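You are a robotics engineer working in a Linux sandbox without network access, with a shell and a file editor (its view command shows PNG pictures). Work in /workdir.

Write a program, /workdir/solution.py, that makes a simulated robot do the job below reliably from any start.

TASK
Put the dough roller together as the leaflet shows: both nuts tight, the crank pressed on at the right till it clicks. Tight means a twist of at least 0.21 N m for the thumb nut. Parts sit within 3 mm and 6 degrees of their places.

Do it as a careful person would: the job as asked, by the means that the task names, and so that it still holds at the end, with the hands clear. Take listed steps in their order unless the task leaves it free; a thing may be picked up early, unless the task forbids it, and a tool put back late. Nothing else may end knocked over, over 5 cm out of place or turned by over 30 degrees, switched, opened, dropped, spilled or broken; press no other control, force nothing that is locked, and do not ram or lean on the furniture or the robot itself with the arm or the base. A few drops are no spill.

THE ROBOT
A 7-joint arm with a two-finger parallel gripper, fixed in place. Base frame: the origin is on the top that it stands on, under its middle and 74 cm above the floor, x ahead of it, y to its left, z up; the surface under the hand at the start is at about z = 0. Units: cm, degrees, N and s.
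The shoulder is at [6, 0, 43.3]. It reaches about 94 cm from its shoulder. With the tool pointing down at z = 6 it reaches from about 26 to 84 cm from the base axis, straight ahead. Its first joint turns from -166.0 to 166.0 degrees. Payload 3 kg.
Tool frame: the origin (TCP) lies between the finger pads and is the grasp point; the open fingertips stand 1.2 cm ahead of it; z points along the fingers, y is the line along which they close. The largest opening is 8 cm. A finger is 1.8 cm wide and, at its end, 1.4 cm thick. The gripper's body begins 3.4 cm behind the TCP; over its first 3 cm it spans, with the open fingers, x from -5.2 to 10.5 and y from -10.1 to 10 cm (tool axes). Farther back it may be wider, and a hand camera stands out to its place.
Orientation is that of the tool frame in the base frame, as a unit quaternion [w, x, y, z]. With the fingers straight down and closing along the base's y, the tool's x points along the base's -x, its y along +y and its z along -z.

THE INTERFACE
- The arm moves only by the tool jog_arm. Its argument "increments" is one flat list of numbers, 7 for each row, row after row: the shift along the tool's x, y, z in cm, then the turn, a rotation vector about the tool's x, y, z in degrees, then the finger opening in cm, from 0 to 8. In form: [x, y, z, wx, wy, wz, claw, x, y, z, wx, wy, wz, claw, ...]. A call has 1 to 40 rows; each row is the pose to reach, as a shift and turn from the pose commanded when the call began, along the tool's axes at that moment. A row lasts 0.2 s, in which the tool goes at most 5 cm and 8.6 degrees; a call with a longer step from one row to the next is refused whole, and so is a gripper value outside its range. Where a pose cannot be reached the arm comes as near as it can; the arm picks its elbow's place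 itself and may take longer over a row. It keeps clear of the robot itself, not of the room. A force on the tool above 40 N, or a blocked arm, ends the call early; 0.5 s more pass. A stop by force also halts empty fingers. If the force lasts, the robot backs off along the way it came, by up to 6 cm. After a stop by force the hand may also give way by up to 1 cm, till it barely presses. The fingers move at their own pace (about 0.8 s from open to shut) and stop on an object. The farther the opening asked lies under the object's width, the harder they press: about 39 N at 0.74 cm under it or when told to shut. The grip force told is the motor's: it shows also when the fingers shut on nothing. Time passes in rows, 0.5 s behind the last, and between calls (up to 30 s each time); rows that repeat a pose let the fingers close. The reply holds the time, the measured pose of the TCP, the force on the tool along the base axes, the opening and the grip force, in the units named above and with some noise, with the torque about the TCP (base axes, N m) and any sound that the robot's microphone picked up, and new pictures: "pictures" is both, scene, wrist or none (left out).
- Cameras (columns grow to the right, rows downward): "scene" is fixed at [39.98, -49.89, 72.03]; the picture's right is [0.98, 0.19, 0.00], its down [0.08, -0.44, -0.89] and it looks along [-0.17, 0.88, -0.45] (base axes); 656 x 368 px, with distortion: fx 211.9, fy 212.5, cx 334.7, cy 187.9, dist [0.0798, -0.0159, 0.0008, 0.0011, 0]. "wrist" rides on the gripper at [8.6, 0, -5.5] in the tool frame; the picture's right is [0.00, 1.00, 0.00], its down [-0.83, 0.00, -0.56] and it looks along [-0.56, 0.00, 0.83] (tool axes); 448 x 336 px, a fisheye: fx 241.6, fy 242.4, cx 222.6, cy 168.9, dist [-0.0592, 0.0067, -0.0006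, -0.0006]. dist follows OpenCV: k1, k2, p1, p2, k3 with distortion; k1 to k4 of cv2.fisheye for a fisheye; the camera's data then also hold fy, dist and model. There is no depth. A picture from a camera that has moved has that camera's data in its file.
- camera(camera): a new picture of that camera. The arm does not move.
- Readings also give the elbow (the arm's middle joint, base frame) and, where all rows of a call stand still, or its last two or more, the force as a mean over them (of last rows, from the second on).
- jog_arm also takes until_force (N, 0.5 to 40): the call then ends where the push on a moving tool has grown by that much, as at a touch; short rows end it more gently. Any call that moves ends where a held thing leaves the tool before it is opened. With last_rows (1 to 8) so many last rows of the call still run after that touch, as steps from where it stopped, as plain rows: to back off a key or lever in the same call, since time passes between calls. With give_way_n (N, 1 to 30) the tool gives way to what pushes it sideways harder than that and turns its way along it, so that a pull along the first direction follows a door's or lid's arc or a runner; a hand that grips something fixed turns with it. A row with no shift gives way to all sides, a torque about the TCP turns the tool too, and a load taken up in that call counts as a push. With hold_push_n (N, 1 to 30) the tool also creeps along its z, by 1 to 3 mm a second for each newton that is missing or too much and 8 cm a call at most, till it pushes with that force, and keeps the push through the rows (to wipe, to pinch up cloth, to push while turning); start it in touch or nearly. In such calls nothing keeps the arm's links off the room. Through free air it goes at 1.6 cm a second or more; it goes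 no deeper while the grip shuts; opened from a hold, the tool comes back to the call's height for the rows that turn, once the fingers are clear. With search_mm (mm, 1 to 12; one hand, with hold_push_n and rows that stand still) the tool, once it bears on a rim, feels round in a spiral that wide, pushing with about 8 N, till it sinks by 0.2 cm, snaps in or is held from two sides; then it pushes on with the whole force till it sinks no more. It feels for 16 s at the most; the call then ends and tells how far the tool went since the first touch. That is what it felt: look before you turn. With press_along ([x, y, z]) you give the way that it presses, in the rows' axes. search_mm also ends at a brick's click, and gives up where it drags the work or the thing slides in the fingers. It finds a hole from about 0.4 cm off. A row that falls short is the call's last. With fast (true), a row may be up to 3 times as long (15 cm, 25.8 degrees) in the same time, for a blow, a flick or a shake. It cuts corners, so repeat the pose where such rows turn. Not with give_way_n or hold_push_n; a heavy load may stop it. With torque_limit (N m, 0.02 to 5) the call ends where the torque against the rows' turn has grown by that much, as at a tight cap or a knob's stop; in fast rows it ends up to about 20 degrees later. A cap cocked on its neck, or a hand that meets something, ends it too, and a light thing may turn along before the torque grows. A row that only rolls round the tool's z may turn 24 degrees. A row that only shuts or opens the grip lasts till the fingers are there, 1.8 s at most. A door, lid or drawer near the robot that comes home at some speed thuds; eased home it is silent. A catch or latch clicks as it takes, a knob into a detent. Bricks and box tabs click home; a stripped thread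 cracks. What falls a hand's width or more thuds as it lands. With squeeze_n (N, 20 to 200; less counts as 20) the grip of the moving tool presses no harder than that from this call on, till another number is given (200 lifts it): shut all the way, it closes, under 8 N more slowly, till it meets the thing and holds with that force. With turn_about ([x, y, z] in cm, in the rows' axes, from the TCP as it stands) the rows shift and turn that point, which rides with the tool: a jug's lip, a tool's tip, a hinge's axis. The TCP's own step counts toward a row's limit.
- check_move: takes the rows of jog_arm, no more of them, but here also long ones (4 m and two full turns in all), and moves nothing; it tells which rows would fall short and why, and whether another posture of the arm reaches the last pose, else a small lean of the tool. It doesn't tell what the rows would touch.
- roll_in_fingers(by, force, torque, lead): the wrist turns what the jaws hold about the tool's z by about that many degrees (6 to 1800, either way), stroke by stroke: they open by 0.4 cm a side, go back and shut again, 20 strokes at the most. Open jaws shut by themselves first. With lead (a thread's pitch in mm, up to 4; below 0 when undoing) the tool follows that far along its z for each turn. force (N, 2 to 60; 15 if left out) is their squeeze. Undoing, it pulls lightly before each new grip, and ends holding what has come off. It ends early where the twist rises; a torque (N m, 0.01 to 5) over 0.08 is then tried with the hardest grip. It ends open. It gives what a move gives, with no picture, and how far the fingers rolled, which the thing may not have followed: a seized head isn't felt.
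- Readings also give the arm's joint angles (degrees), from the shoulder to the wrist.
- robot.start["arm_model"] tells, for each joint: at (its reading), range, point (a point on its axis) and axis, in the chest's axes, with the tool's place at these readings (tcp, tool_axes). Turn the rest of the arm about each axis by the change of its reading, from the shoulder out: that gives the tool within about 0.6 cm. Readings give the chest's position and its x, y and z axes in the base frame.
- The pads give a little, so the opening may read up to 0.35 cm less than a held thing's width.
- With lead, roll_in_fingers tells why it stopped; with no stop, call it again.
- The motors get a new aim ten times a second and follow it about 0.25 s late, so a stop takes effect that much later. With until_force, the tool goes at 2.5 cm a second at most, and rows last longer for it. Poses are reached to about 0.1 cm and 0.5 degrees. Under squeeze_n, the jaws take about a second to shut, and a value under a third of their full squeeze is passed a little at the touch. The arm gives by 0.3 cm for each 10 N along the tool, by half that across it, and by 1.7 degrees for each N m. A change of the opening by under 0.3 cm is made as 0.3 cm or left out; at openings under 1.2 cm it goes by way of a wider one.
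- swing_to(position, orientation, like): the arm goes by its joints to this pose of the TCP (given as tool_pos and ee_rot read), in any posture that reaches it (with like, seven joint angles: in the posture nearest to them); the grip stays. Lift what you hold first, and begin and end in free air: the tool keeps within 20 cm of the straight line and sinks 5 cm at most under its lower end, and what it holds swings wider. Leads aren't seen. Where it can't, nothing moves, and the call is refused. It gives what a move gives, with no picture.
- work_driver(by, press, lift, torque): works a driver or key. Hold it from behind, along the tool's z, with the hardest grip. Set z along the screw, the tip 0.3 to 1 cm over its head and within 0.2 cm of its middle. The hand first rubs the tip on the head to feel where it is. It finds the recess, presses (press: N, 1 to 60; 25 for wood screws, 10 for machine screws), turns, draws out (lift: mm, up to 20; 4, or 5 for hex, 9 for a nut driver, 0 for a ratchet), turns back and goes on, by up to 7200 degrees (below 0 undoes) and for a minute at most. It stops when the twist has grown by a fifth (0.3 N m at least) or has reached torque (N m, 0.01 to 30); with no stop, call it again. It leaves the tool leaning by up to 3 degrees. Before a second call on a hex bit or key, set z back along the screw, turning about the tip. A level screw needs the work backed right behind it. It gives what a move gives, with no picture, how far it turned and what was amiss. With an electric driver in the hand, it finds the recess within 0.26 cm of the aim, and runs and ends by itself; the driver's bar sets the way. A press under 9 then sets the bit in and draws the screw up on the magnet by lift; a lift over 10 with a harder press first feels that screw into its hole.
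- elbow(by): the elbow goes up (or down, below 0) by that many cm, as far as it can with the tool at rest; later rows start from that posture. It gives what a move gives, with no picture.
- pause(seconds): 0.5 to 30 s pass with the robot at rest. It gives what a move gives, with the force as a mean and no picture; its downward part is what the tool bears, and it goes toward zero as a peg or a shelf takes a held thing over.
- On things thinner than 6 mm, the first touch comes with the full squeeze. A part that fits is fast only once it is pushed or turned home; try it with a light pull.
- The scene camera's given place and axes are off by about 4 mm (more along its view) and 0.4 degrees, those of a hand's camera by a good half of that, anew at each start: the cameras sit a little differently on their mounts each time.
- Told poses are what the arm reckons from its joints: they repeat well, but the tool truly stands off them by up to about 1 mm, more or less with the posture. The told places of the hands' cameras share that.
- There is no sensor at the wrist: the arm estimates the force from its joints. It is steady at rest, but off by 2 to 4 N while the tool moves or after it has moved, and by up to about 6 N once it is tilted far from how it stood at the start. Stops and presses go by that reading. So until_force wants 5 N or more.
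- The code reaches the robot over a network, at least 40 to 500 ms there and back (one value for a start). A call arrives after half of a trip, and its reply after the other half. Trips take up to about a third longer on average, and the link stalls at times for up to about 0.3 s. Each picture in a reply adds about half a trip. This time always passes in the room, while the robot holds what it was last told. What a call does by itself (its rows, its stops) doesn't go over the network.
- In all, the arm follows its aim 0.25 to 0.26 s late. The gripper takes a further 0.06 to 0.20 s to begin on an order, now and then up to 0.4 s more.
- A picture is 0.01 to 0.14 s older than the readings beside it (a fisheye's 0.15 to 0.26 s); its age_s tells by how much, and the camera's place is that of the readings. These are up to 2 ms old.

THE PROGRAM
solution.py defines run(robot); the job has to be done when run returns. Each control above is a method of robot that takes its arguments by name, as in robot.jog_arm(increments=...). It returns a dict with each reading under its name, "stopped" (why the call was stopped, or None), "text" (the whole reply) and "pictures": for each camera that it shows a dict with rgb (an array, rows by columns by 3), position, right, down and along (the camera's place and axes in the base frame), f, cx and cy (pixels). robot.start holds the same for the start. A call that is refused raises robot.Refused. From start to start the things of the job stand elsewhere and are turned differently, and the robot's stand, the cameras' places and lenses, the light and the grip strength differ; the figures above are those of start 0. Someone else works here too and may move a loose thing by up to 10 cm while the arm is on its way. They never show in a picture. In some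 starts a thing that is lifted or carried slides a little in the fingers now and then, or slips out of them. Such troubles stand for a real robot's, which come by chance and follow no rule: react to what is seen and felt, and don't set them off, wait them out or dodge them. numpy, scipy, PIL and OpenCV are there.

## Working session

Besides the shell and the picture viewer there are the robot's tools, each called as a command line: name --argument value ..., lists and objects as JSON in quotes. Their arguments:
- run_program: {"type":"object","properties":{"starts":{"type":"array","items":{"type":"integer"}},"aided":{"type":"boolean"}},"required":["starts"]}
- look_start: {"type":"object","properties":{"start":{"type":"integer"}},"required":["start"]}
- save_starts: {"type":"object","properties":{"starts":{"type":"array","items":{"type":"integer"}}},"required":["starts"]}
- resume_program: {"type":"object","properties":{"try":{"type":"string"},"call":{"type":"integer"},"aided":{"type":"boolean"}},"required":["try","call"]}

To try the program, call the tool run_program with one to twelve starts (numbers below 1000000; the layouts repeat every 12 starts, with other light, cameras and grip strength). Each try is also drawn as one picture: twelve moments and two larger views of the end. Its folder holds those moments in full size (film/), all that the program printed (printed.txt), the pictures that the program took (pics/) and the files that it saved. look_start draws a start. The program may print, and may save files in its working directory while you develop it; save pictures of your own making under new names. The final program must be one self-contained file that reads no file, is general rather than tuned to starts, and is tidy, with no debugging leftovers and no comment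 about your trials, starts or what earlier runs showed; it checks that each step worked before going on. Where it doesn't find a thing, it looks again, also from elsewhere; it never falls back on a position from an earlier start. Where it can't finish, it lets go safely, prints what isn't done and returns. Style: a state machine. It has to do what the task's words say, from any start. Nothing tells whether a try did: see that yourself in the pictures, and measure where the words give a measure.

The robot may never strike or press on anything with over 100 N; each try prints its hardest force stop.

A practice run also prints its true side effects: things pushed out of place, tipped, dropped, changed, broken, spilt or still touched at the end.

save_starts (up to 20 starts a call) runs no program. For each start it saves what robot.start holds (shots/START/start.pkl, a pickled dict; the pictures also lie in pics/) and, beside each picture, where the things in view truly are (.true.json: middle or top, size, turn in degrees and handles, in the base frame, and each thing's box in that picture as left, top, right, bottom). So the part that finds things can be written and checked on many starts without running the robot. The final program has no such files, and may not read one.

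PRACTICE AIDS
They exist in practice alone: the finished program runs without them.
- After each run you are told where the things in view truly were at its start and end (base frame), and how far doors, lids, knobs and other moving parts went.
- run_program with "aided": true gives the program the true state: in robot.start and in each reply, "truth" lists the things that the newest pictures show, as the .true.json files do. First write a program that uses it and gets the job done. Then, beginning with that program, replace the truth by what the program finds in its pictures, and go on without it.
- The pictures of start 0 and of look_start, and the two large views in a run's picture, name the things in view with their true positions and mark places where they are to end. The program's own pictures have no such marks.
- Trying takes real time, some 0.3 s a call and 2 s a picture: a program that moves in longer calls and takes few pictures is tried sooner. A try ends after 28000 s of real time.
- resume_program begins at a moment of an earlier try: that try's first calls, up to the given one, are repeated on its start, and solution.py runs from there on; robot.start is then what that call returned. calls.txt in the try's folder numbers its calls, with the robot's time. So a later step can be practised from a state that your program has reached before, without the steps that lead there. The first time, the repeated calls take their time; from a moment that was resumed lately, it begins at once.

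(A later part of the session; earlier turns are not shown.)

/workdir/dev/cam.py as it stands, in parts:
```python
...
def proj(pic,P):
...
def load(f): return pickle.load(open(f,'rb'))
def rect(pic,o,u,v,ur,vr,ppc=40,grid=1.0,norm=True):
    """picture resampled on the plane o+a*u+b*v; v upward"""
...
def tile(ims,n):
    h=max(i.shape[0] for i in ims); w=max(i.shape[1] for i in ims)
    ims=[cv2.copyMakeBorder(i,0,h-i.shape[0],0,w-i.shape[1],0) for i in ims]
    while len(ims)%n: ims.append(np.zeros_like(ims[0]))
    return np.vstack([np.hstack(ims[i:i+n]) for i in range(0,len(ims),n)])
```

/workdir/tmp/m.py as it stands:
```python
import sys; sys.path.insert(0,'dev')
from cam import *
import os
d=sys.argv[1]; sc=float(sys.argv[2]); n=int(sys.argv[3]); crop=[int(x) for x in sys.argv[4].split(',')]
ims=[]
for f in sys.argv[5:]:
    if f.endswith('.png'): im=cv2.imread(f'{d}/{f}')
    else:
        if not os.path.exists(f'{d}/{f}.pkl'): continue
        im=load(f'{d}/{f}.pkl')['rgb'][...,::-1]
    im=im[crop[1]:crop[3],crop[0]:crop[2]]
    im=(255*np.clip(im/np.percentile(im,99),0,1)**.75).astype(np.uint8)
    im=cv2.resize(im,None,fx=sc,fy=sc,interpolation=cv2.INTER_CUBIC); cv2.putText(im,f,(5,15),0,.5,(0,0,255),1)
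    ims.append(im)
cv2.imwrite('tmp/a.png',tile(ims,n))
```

View /workdir/tmp/a1.png

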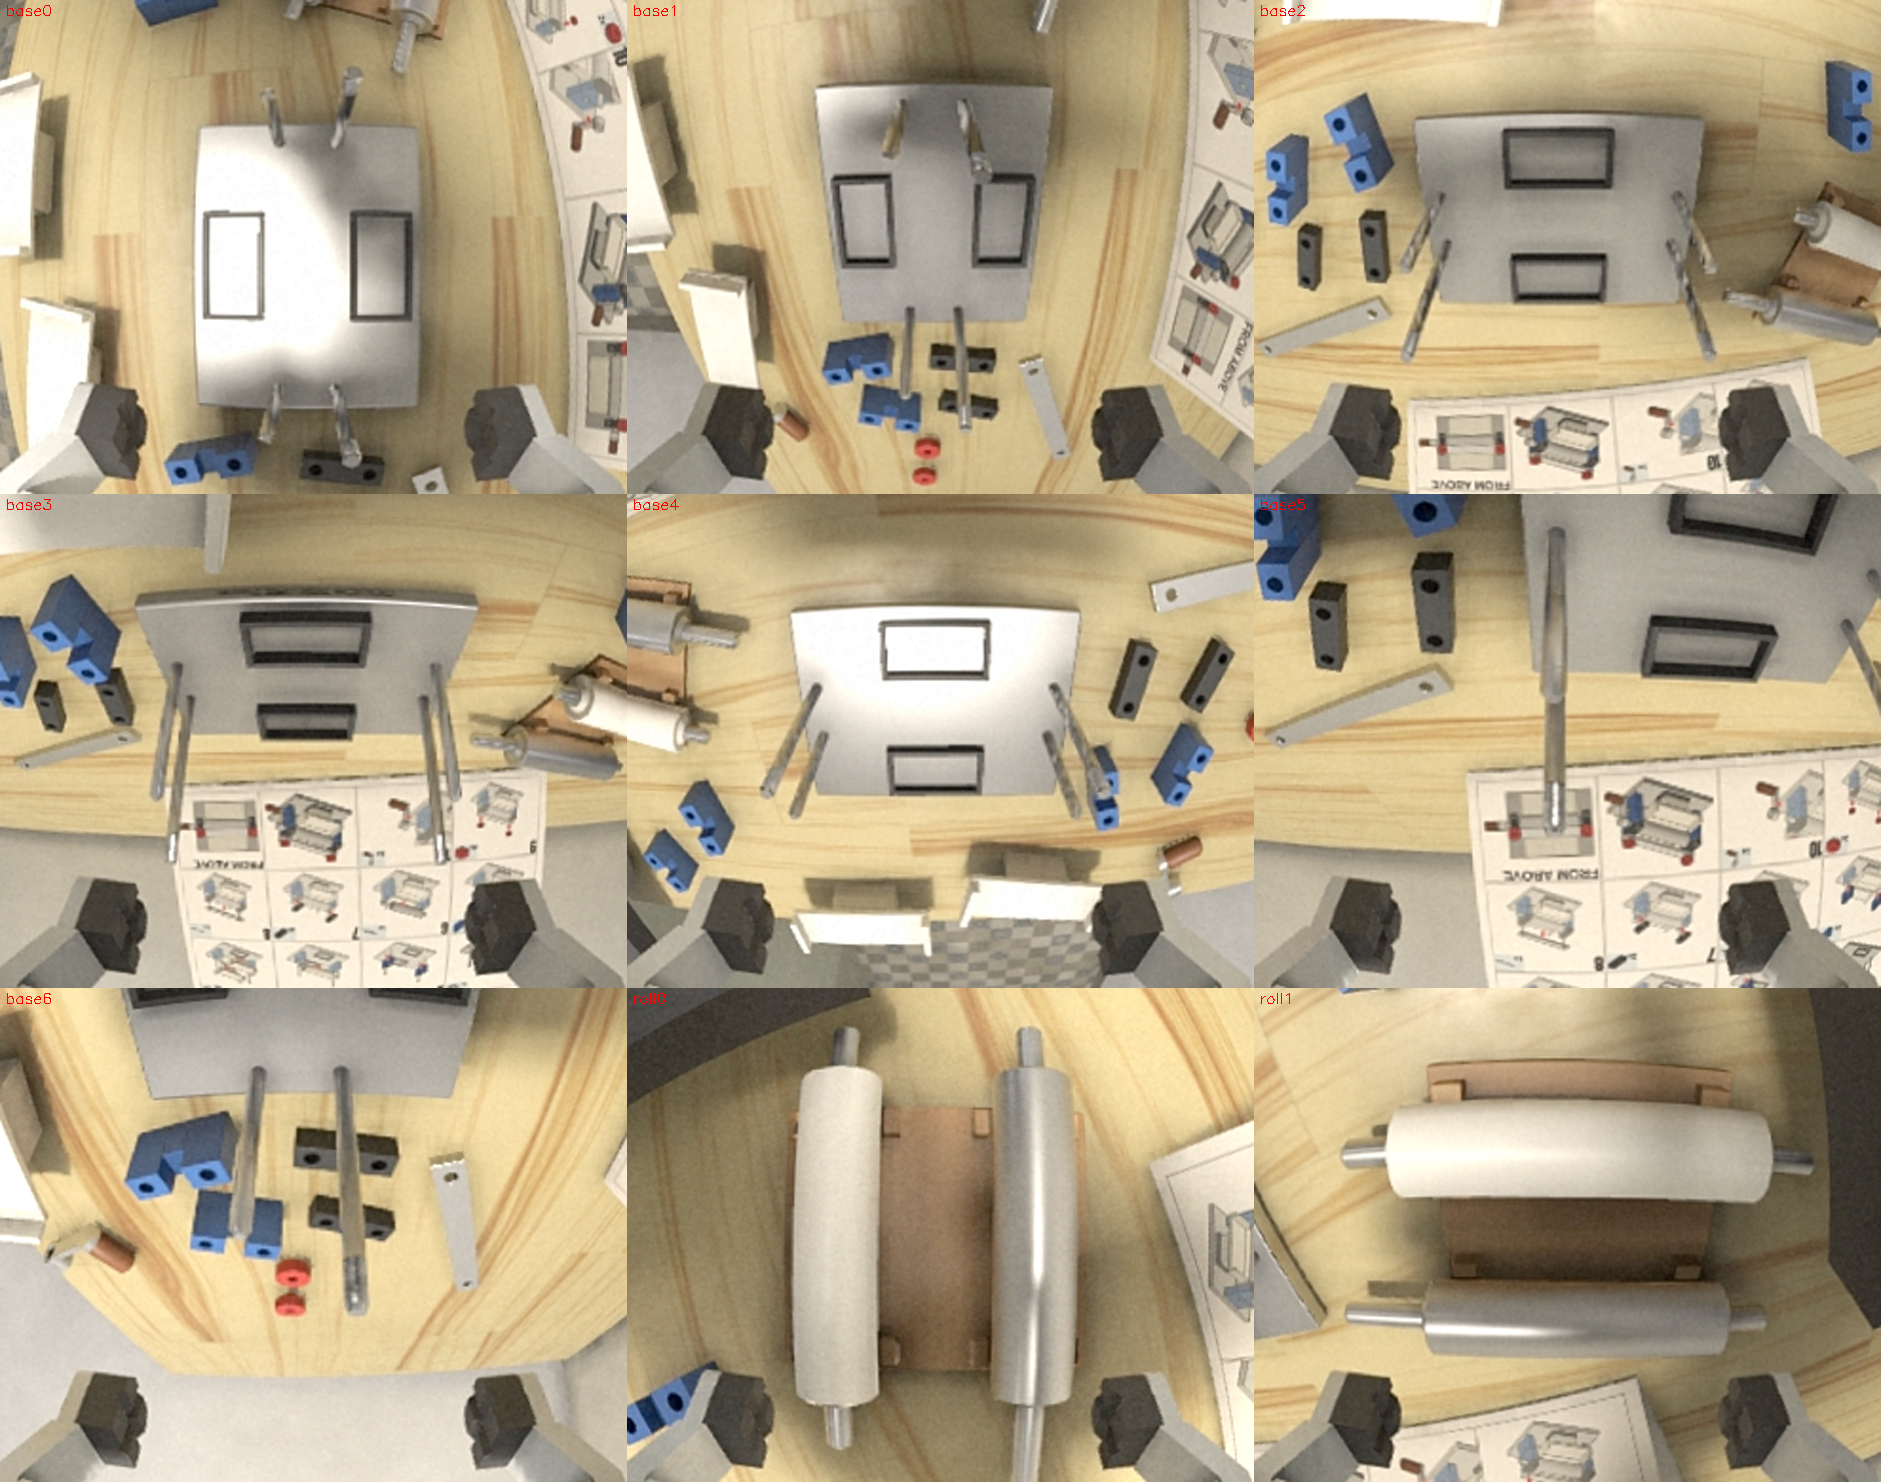

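View /workdir/tmp/a2.png

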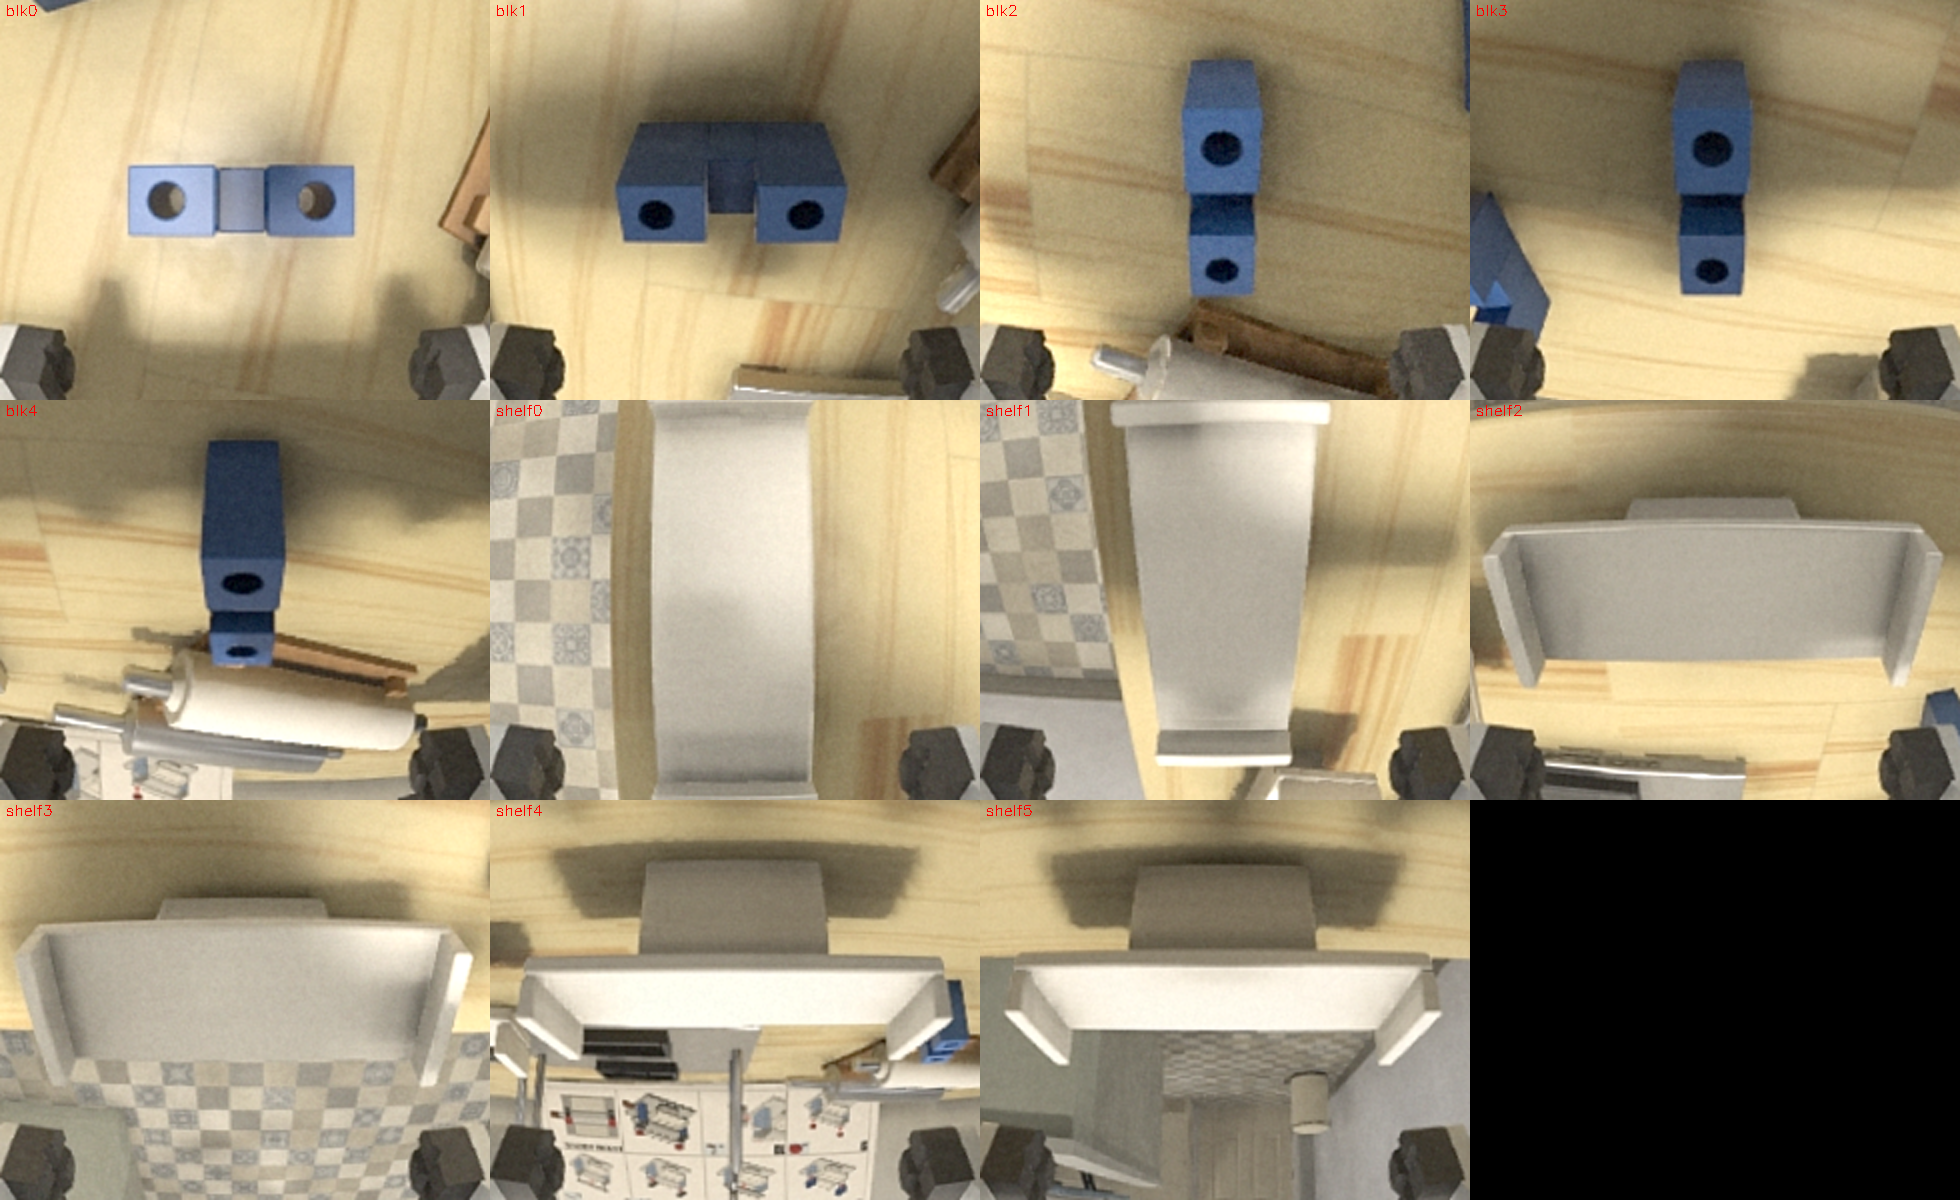

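```bash
cd /workdir; python3 tmp/m.py runs/006_start0 2.6 4 135,100,315,240 rend1 rend3 top0 top1 top2 top3 nut1 nut2 bar1 bar2 crank1 crank2 crank3 crank4 crank5 rend2
```

```text
(no output)
```

View /workdir/tmp/a.png

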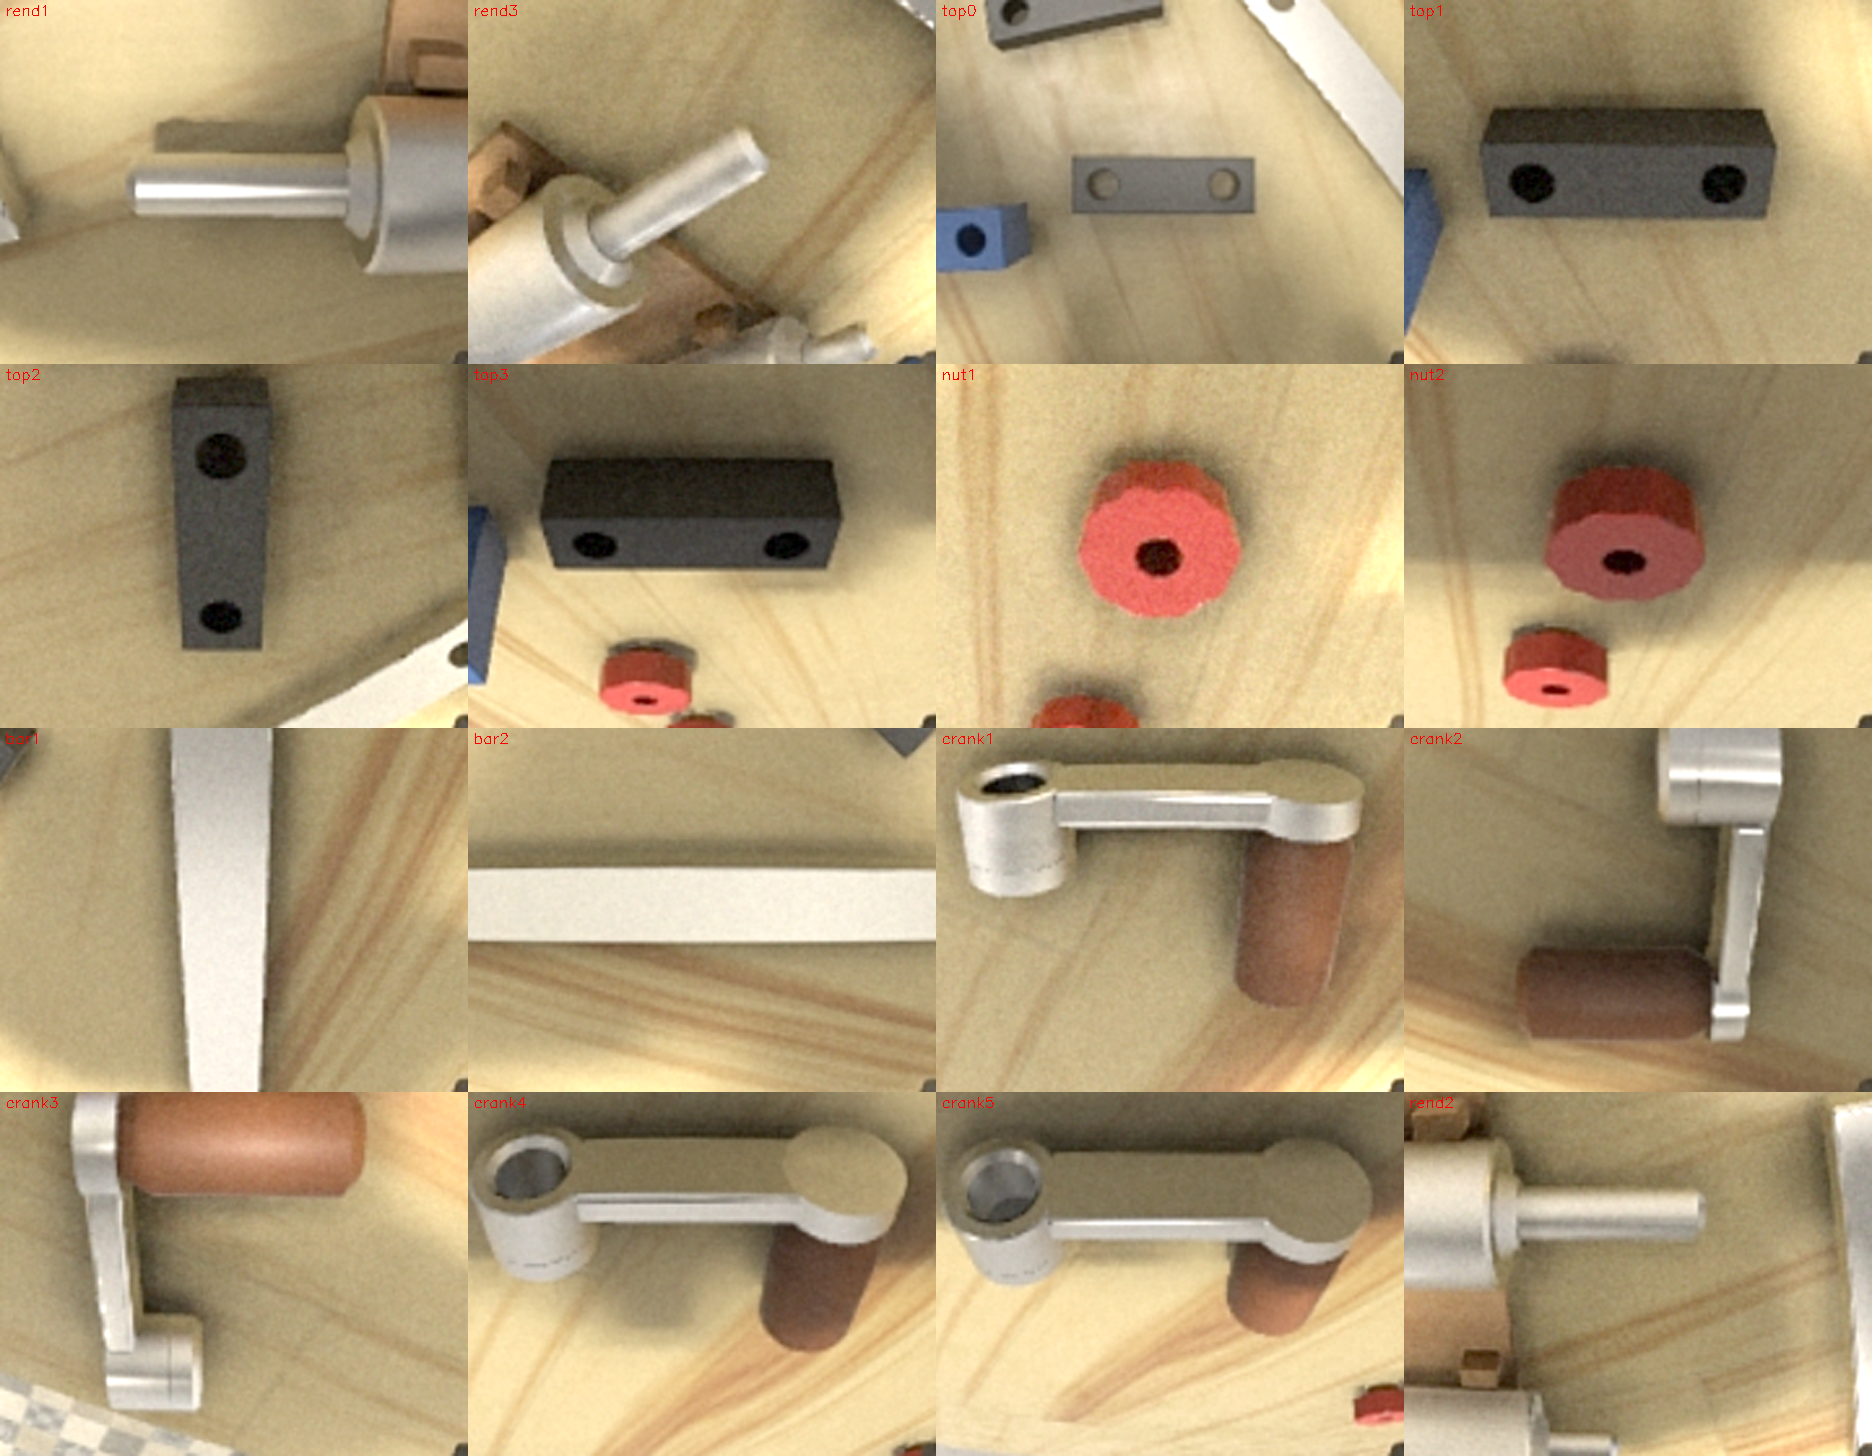

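```bash
cd /workdir
cat > tmp/r.py <<'E'
import sys; sys.path.insert(0,'dev')
from cam import *
def ax(a): a=np.radians(a); return np.array([np.cos(a),np.sin(a),0]),np.array([-np.sin(a),np.cos(a),0])
L=lambda n: load(f'runs/006_start0/{n}.pkl')
u,v=ax(-3);Z=np.array([0,0,1.])
a=rect(L('base0'),[47.9,14.9,1],u,v,(-11,11),(-8.5,8.5),40)
b=rect(L('base3'),np.array([47.9,14.9,0])-1.9*v,u,Z,(-11,11),(-2,15),40)
u,v=ax(-18)
c=rect(L('roll0'),[25.5,24.8,2.3],u,v,(-11,11),(-13,4),40)
u,v=ax(0)
d=rect(L('shelf4'),np.array([40,-6.1,0])-2.5*v,u,Z,(-11,11),(-2,15),40)
cv2.imwrite('tmp/a.png',tile([a,b,c,d],2))
E
python3 tmp/r.py
```

```text
(no output)
```

View /workdir/tmp/a.png

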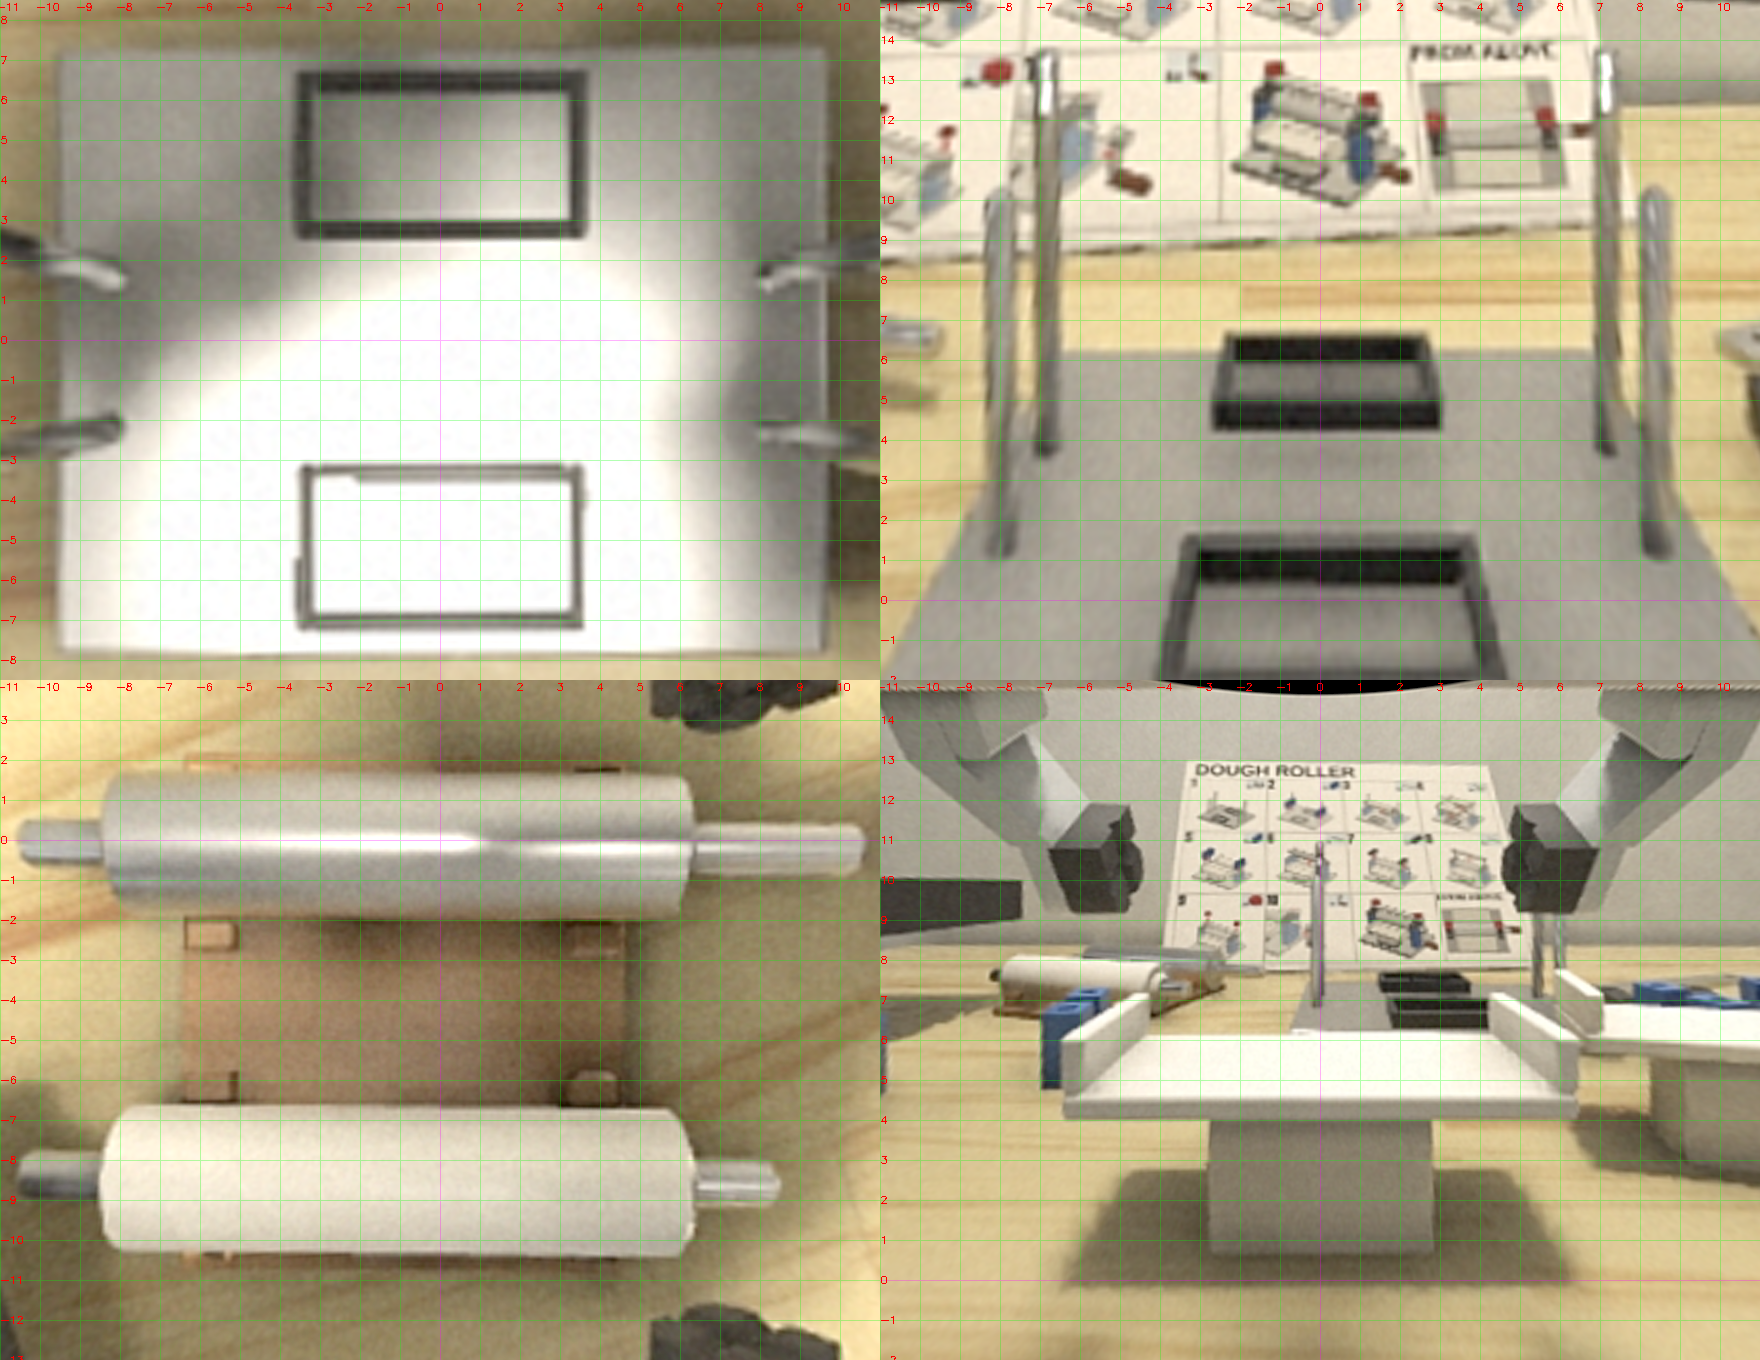

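```bash
cd /workdir; mkdir -p src; cat > src/10_geometry.py <<'E'
import itertools

import cv2
import numpy as np
from scipy.spatial.transform import Rotation

# ---------------------------------------------------------------- geometry

X, Y, Z = np.eye(3)


def unit(v):
    v = np.asarray(v, float)
    return v / (np.linalg.norm(v, axis=-1, keepdims=True) + 1e-12)


def shift(x=0.0, y=0.0, z=0.0):
    T = np.eye(4)
    T[:3, 3] = x, y, z
    return T


def turn(axis, degrees=1.0):
    """The turn about an axis; the axis' length multiplies the angle."""
    T = np.eye(4)
    T[:3, :3] = Rotation.from_rotvec(np.multiply(axis, degrees), degrees=True).as_matrix()
    return T


def frame(x_axis, y_axis, z_axis, origin=(0, 0, 0)):
    T = shift(*origin)
    T[:3, :3] = Rotation.from_matrix(np.array([x_axis, y_axis, z_axis], float).T).as_matrix()
    return T


def inverse(T):
    U = np.eye(4)
    U[:3, :3] = T[:3, :3].T
    U[:3, 3] = -T[:3, :3].T @ T[:3, 3]
    return U


def apply(T, points):
    return np.asarray(points, float) @ T[:3, :3].T + T[:3, 3]


def as_step(T):
    """A pose as six numbers: shift in cm and rotation vector in degrees."""
    return np.r_[T[:3, 3], Rotation.from_matrix(T[:3, :3]).as_rotvec(degrees=True)]


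def from_step(step):
    return shift(*step[:3]) @ turn(step[3:])


def apart(A, B):
    """Distance and angle between two poses."""
    step = as_step(inverse(A) @ B)
    return np.linalg.norm(step[:3]), np.linalg.norm(step[3:])


def heading(v):
    return np.degrees(np.arctan2(v[1], v[0]))


def wrap(degrees, period=360.0):
    return (degrees + period / 2) % period - period / 2


def steps(low, high, pitch):
    """Evenly spread values from low to high, no farther apart than pitch."""
    return np.linspace(low, high, int(np.ceil((high - low) / pitch - 1e-6)) + 1)


def grid(*axes):
    return np.stack(np.meshgrid(*axes, indexing="ij"), -1).reshape(-1, len(axes))


class Solid:
    """A box, or with axis (0, 1, 2) the cylinder that fills this box."""

    def __init__(self, colour, x, y, z, axis=None, rims=(-1, 1)):
        bounds = np.sort(np.array([(-b, b) if np.isscalar(b) else b for b in (x, y, z)], float))
        self.colour, self.axis, self.rims = colour, axis, rims
        self.centre, self.half = bounds.mean(1), (bounds[:, 1] - bounds[:, 0]) / 2
        if axis is not None:
            self.across = [i for i in range(3) if i != axis]
            self.radius = self.half[self.across[0]]

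    def distance(self, points):
        """Signed distance of points from the surface."""
        q = np.abs(points - self.centre) - self.half
        if self.axis is not None:
            radial = np.linalg.norm((points - self.centre)[..., self.across], axis=-1)
            q = np.stack([radial - self.radius, q[..., self.axis]], -1)
        return np.linalg.norm(np.maximum(q, 0), axis=-1) + np.minimum(q.max(-1), 0)

    def entry(self, origin, rays, grow=0.0):
        """How far along each ray it enters the solid; inf where it misses."""
        o = origin - self.centre
        d = np.where(np.abs(rays) < 1e-9, 1e-9, rays)
        a, b = (-self.half - grow - o) / d, (self.half + grow - o) / d
        near, far = np.minimum(a, b).max(1), np.maximum(a, b).min(1)
        if self.axis is not None:
            o, d = o[self.across], d[:, self.across]
            dd, od = (d * d).sum(1), d @ o
            square = od * od - dd * (o @ o - (self.radius + grow) ** 2)
            root = np.sqrt(np.maximum(square, 0))
            near = np.maximum(near, (-od - root) / dd)
            far = np.where(square > 0, np.minimum(far, (root - od) / dd), -np.inf)
        return np.where((near < far) & (near > 0), near, np.inf)

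    def skin(self, pitch):
        """Points spread over the surface, and their normals."""
        points, normals = [], []
        if self.axis is None:
            for i, side in itertools.product(range(3), (-1, 1)):
                points.append(grid(*[[side * h] if j == i else steps(-h, h, pitch)
                                     for j, h in enumerate(self.half)]))
                normals.append(np.tile(side * np.eye(3)[i], (len(points[-1]), 1)))
        else:
            along, length = np.eye(3)[self.axis], self.half[self.axis]
            ring = circle(self.axis, self.radius, pitch)[0]
            for h in steps(-length, length, pitch):
                points.append(ring + h * along)
                normals.append(ring / self.radius)
            for side, r in itertools.product((-1, 1), steps(0, self.radius, pitch)[:-1]):
                points.append(circle(self.axis, r, pitch)[0] + side * length * along)
                normals.append(np.tile(side * along, (len(points[-1]), 1)))
        return np.vstack(points) + self.centre, np.vstack(normals)


def rod(colour, axis, radius, span, at=(0.0, 0.0), rims=(-1, 1)):
    """A cylinder along an axis; at is its place along the other two."""
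    bounds = [(c - radius, c + radius) for c in at]
    bounds.insert(axis, span)
    return Solid(colour, *bounds, axis=axis, rims=rims)


def circle(axis, radius, pitch):
    """Points and tangents of a circle about a coordinate axis."""
    count = max(8, int(np.ceil(2 * np.pi * radius / pitch))) if radius else 1
    angle = (np.arange(count)[:, None] + 0.5) * 2 * np.pi / count
    u, v = np.eye(3)[(axis + 1) % 3], np.eye(3)[(axis + 2) % 3]
    return radius * (np.cos(angle) * u + np.sin(angle) * v), np.cos(angle) * v - np.sin(angle) * u


class Shape:
    """A union of solids. Bores are rods that only show as rims in its faces."""

    def __init__(self, solids, bores=(), pitch=0.25):
        self.solids, self.bores, self.pitch = list(solids), list(bores), pitch
        self.low = np.min([s.centre - s.half for s in self.solids], 0)
        self.high = np.max([s.centre + s.half for s in self.solids], 0)
        self.centre = (self.low + self.high) / 2
        self.radius = np.linalg.norm(self.high - self.centre)
        self.edges, self.tangents = self._creases()

    def distance(self, points):
        return np.min([s.distance(points) for s in self.solids], 0)

    def skin(self, pitch):
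        """Points of the outer surface, their normals and colours."""
        parts = [s.skin(pitch) for s in self.solids]
        points, normals = (np.vstack(a) for a in zip(*parts))
        colours = np.concatenate([[s.colour] * len(p) for s, (p, _) in zip(self.solids, parts)])
        outer = self.distance(points + 0.02 * normals) > 0.01
        return points[outer], normals[outer], colours[outer]

    def _creases(self):
        found = []
        for solid in self.solids:
            for points, tangents, u, v in self._edges_of(solid):
                probes = [points + 0.01 * (a * u + b * v) for a in (-1, 1) for b in (-1, 1)]
                crease = sum(self.distance(p) < 0 for p in probes) % 2 == 1
                found.append(np.c_[points, tangents][crease])
        for bore in self.bores:
            found += [np.c_[p, t] for p, t, _, _ in self._edges_of(bore, self.pitch * 0.7)]
        found = np.vstack(found + [np.zeros((0, 6))])
        return found[:, :3], found[:, 3:]

    def _edges_of(self, solid, pitch=None):
        axes, pitch = np.eye(3), pitch or self.pitch
        if solid.axis is not None:
            ring, tangents = circle(solid.axis, solid.radius, pitch)
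            for side in solid.rims:
                end = solid.centre + side * solid.half * axes[solid.axis]
                yield ring + end, tangents, unit(ring), axes[solid.axis]
            return
        for i, a, b in itertools.product(range(3), (-1, 1), (-1, 1)):
            u, v = axes[(i + 1) % 3], axes[(i + 2) % 3]
            corner = solid.centre + solid.half * (a * u + b * v)
            points = corner + self._stations(solid.half[i], pitch)[:, None] * axes[i]
            yield points, np.tile(axes[i], (len(points), 1)), u, v

    @staticmethod
    def _stations(half, pitch):
        marks = steps(-half, half, pitch)
        return (marks[1:] + marks[:-1]) / 2

    def outline(self, eye):
        """Points and tangents of the creases and of the round sides as seen from eye."""
        points, tangents = [self.edges], [self.tangents]
        for s in self.solids:
            if s.axis is None:
                continue
            along = np.eye(3)[s.axis]
            toward = (eye - s.centre) * (1 - along)
            cosine = s.radius / np.linalg.norm(toward)
            if cosine > 0.9:
                continue
            line = s.centre + self._stations(s.half[s.axis], self.pitch)[:, None] * along
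            sideways = np.sqrt(1 - cosine ** 2) * np.cross(along, unit(toward))
            for side in (-1, 1):
                points.append(line + s.radius * (cosine * unit(toward) + side * sideways))
                tangents.append(np.tile(along, (len(line), 1)))
        return np.vstack(points), np.vstack(tangents)


def cast(bodies, origin, rays, grow=0.0):
    """Distance to the first of the (shape, pose) bodies along unit rays, and the colour there."""
    reach, colour = np.full(len(rays), np.inf), np.zeros(len(rays), int)
    for shape, T in bodies:
        centre = apply(T, shape.centre) - origin
        close = np.flatnonzero(centre @ centre - (rays @ centre) ** 2 < (shape.radius + abs(grow)) ** 2)
        if not len(close):
            continue
        o, d = apply(inverse(T), origin), rays[close] @ T[:3, :3]
        for solid in shape.solids:
            t = solid.entry(o, d, grow)
            nearer = t < reach[close]
            reach[close[nearer]], colour[close[nearer]] = t[nearer], solid.colour
    return reach, colour
E
cat > tmp/col.py <<'E'
import sys; sys.path.insert(0,'dev')
from cam import *
import json
# colours at true places in all start pictures
out={}
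for s in range(12):
    d=pickle.load(open(f'shots/{s}/start.pkl','rb')); p=d['pictures']['wrist']
    im=p['rgb'].astype(float)
    hsv=cv2.cvtColor(p['rgb'],cv2.COLOR_RGB2HSV)
    m=(hsv[...,0]>12)&(hsv[...,0]<35)&(hsv[...,1]>70)
    wood=np.median(im[m],0)
    row={}
    for t in json.load(open(f'shots/{s}/pics/000_wrist.true.json'))['things']:
        c=np.array(t['centre']); c[2]=t['foot_top_z'][1]; a=np.radians(t['yaw']); u=np.array([np.cos(a),np.sin(a),0]); v=np.array([-np.sin(a),np.cos(a),0])
        if t['name']=='roller base': c[2]=1.2
        if t['name']=='dough shelf': c[2]=4.6
        if t['name']=='bearing block': c[2]=2.5
        if t['name']=='thumb nut': c=c+u*.9
        uv=proj(p,c)
        if 20<uv[0]<430 and 5<uv[1]<225: row[t['name']]=im[int(uv[1]+.5),int(uv[0]+.5)].astype(int).tolist()
    print(s,wood,row)
E
python3 tmp/col.py
```

```text
0 [188. 162. 108.] {'roller base': [103, 99, 89], 'bearing block': [53, 81, 136], 'dough shelf': [250, 250, 232], 'top block': [69, 64, 61], 'tie bar': [166, 159, 147], 'thumb nut': [190, 76, 55], 'roller crank': [202, 173, 117]}
1 [155. 141.  95.] {'roller base': [205, 210, 202], 'bearing block': [49, 74, 117], 'plain roller': [186, 188, 172], 'drive roller': [105, 108, 99], 'dough shelf': [229, 235, 223], 'top block': [57, 58, 55], 'tie bar': [145, 149, 143], 'thumb nut': [155, 49, 38], 'roller crank': [166, 152, 104], 'roller rest': [86, 69, 48]}
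2 [164. 150. 102.] {'roller base': [128, 131, 121], 'bearing block': [55, 84, 133], 'plain roller': [206, 198, 175], 'drive roller': [142, 136, 104], 'dough shelf': [233, 239, 232], 'roller crank': [179, 166, 116]}
3 [158. 136.  90.] {'roller base': [139, 133, 122], 'bearing block': [43, 69, 116], 'plain roller': [203, 191, 172], 'drive roller': [106, 100, 90], 'dough shelf': [234, 226, 209], 'top block': [54, 50, 43], 'roller crank': [167, 137, 86], 'roller rest': [101, 72, 46]}
4 [230. 197. 136.] {'roller base': [237, 231, 219], 'bearing block': [111, 125, 146], 'drive roller': [255, 255, 255], 'dough shelf': [255, 255, 255], 'top block': [92, 82, 55], 'tie bar': [235, 231, 217], 'thumb nut': [255, 209, 154]}
5 [188. 154. 104.] {'roller base': [184, 165, 143], 'bearing block': [52, 70, 103], 'dough shelf': [255, 255, 232], 'top block': [72, 64, 55], 'tie bar': [177, 161, 140]}
6 [132. 120.  82.] {'roller base': [102, 106, 100], 'bearing block': [27, 44, 75], 'plain roller': [161, 159, 146], 'drive roller': [117, 111, 85], 'dough shelf': [210, 212, 200], 'top block': [44, 47, 46], 'roller crank': [134, 110, 67]}
7 [148. 138.  98.] {'roller base': [118, 124, 121], 'bearing block': [37, 64, 111], 'plain roller': [146, 135, 115], 'drive roller': [152, 147, 113], 'dough shelf': [224, 232, 225], 'top block': [49, 52, 52], 'roller crank': [118, 93, 62]}
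8 [197. 165. 109.] {'roller base': [204, 191, 169], 'bearing block': [52, 70, 98], 'top block': [81, 77, 67], 'tie bar': [185, 173, 153], 'thumb nut': [208, 82, 55]}
9 [161. 133.  90.] {'roller base': [144, 134, 119], 'bearing block': [57, 70, 93], 'dough shelf': [233, 221, 199], 'top block': [53, 46, 34], 'thumb nut': [185, 116, 78], 'roller crank': [165, 140, 91]}
10 [163. 140.  93.] {'roller base': [224, 219, 208], 'bearing block': [82, 85, 89], 'top block': [65, 59, 46], 'dough shelf': [226, 223, 213], 'tie bar': [154, 148, 139], 'thumb nut': [211, 156, 115]}
11 [181. 167. 116.] {'roller base': [176, 179, 171], 'bearing block': [74, 105, 158], 'plain roller': [255, 255, 241], 'drive roller': [216, 219, 210], 'dough shelf': [254, 253, 238], 'top block': [89, 84, 66], 'roller leaflet': [212, 210, 191]}
```

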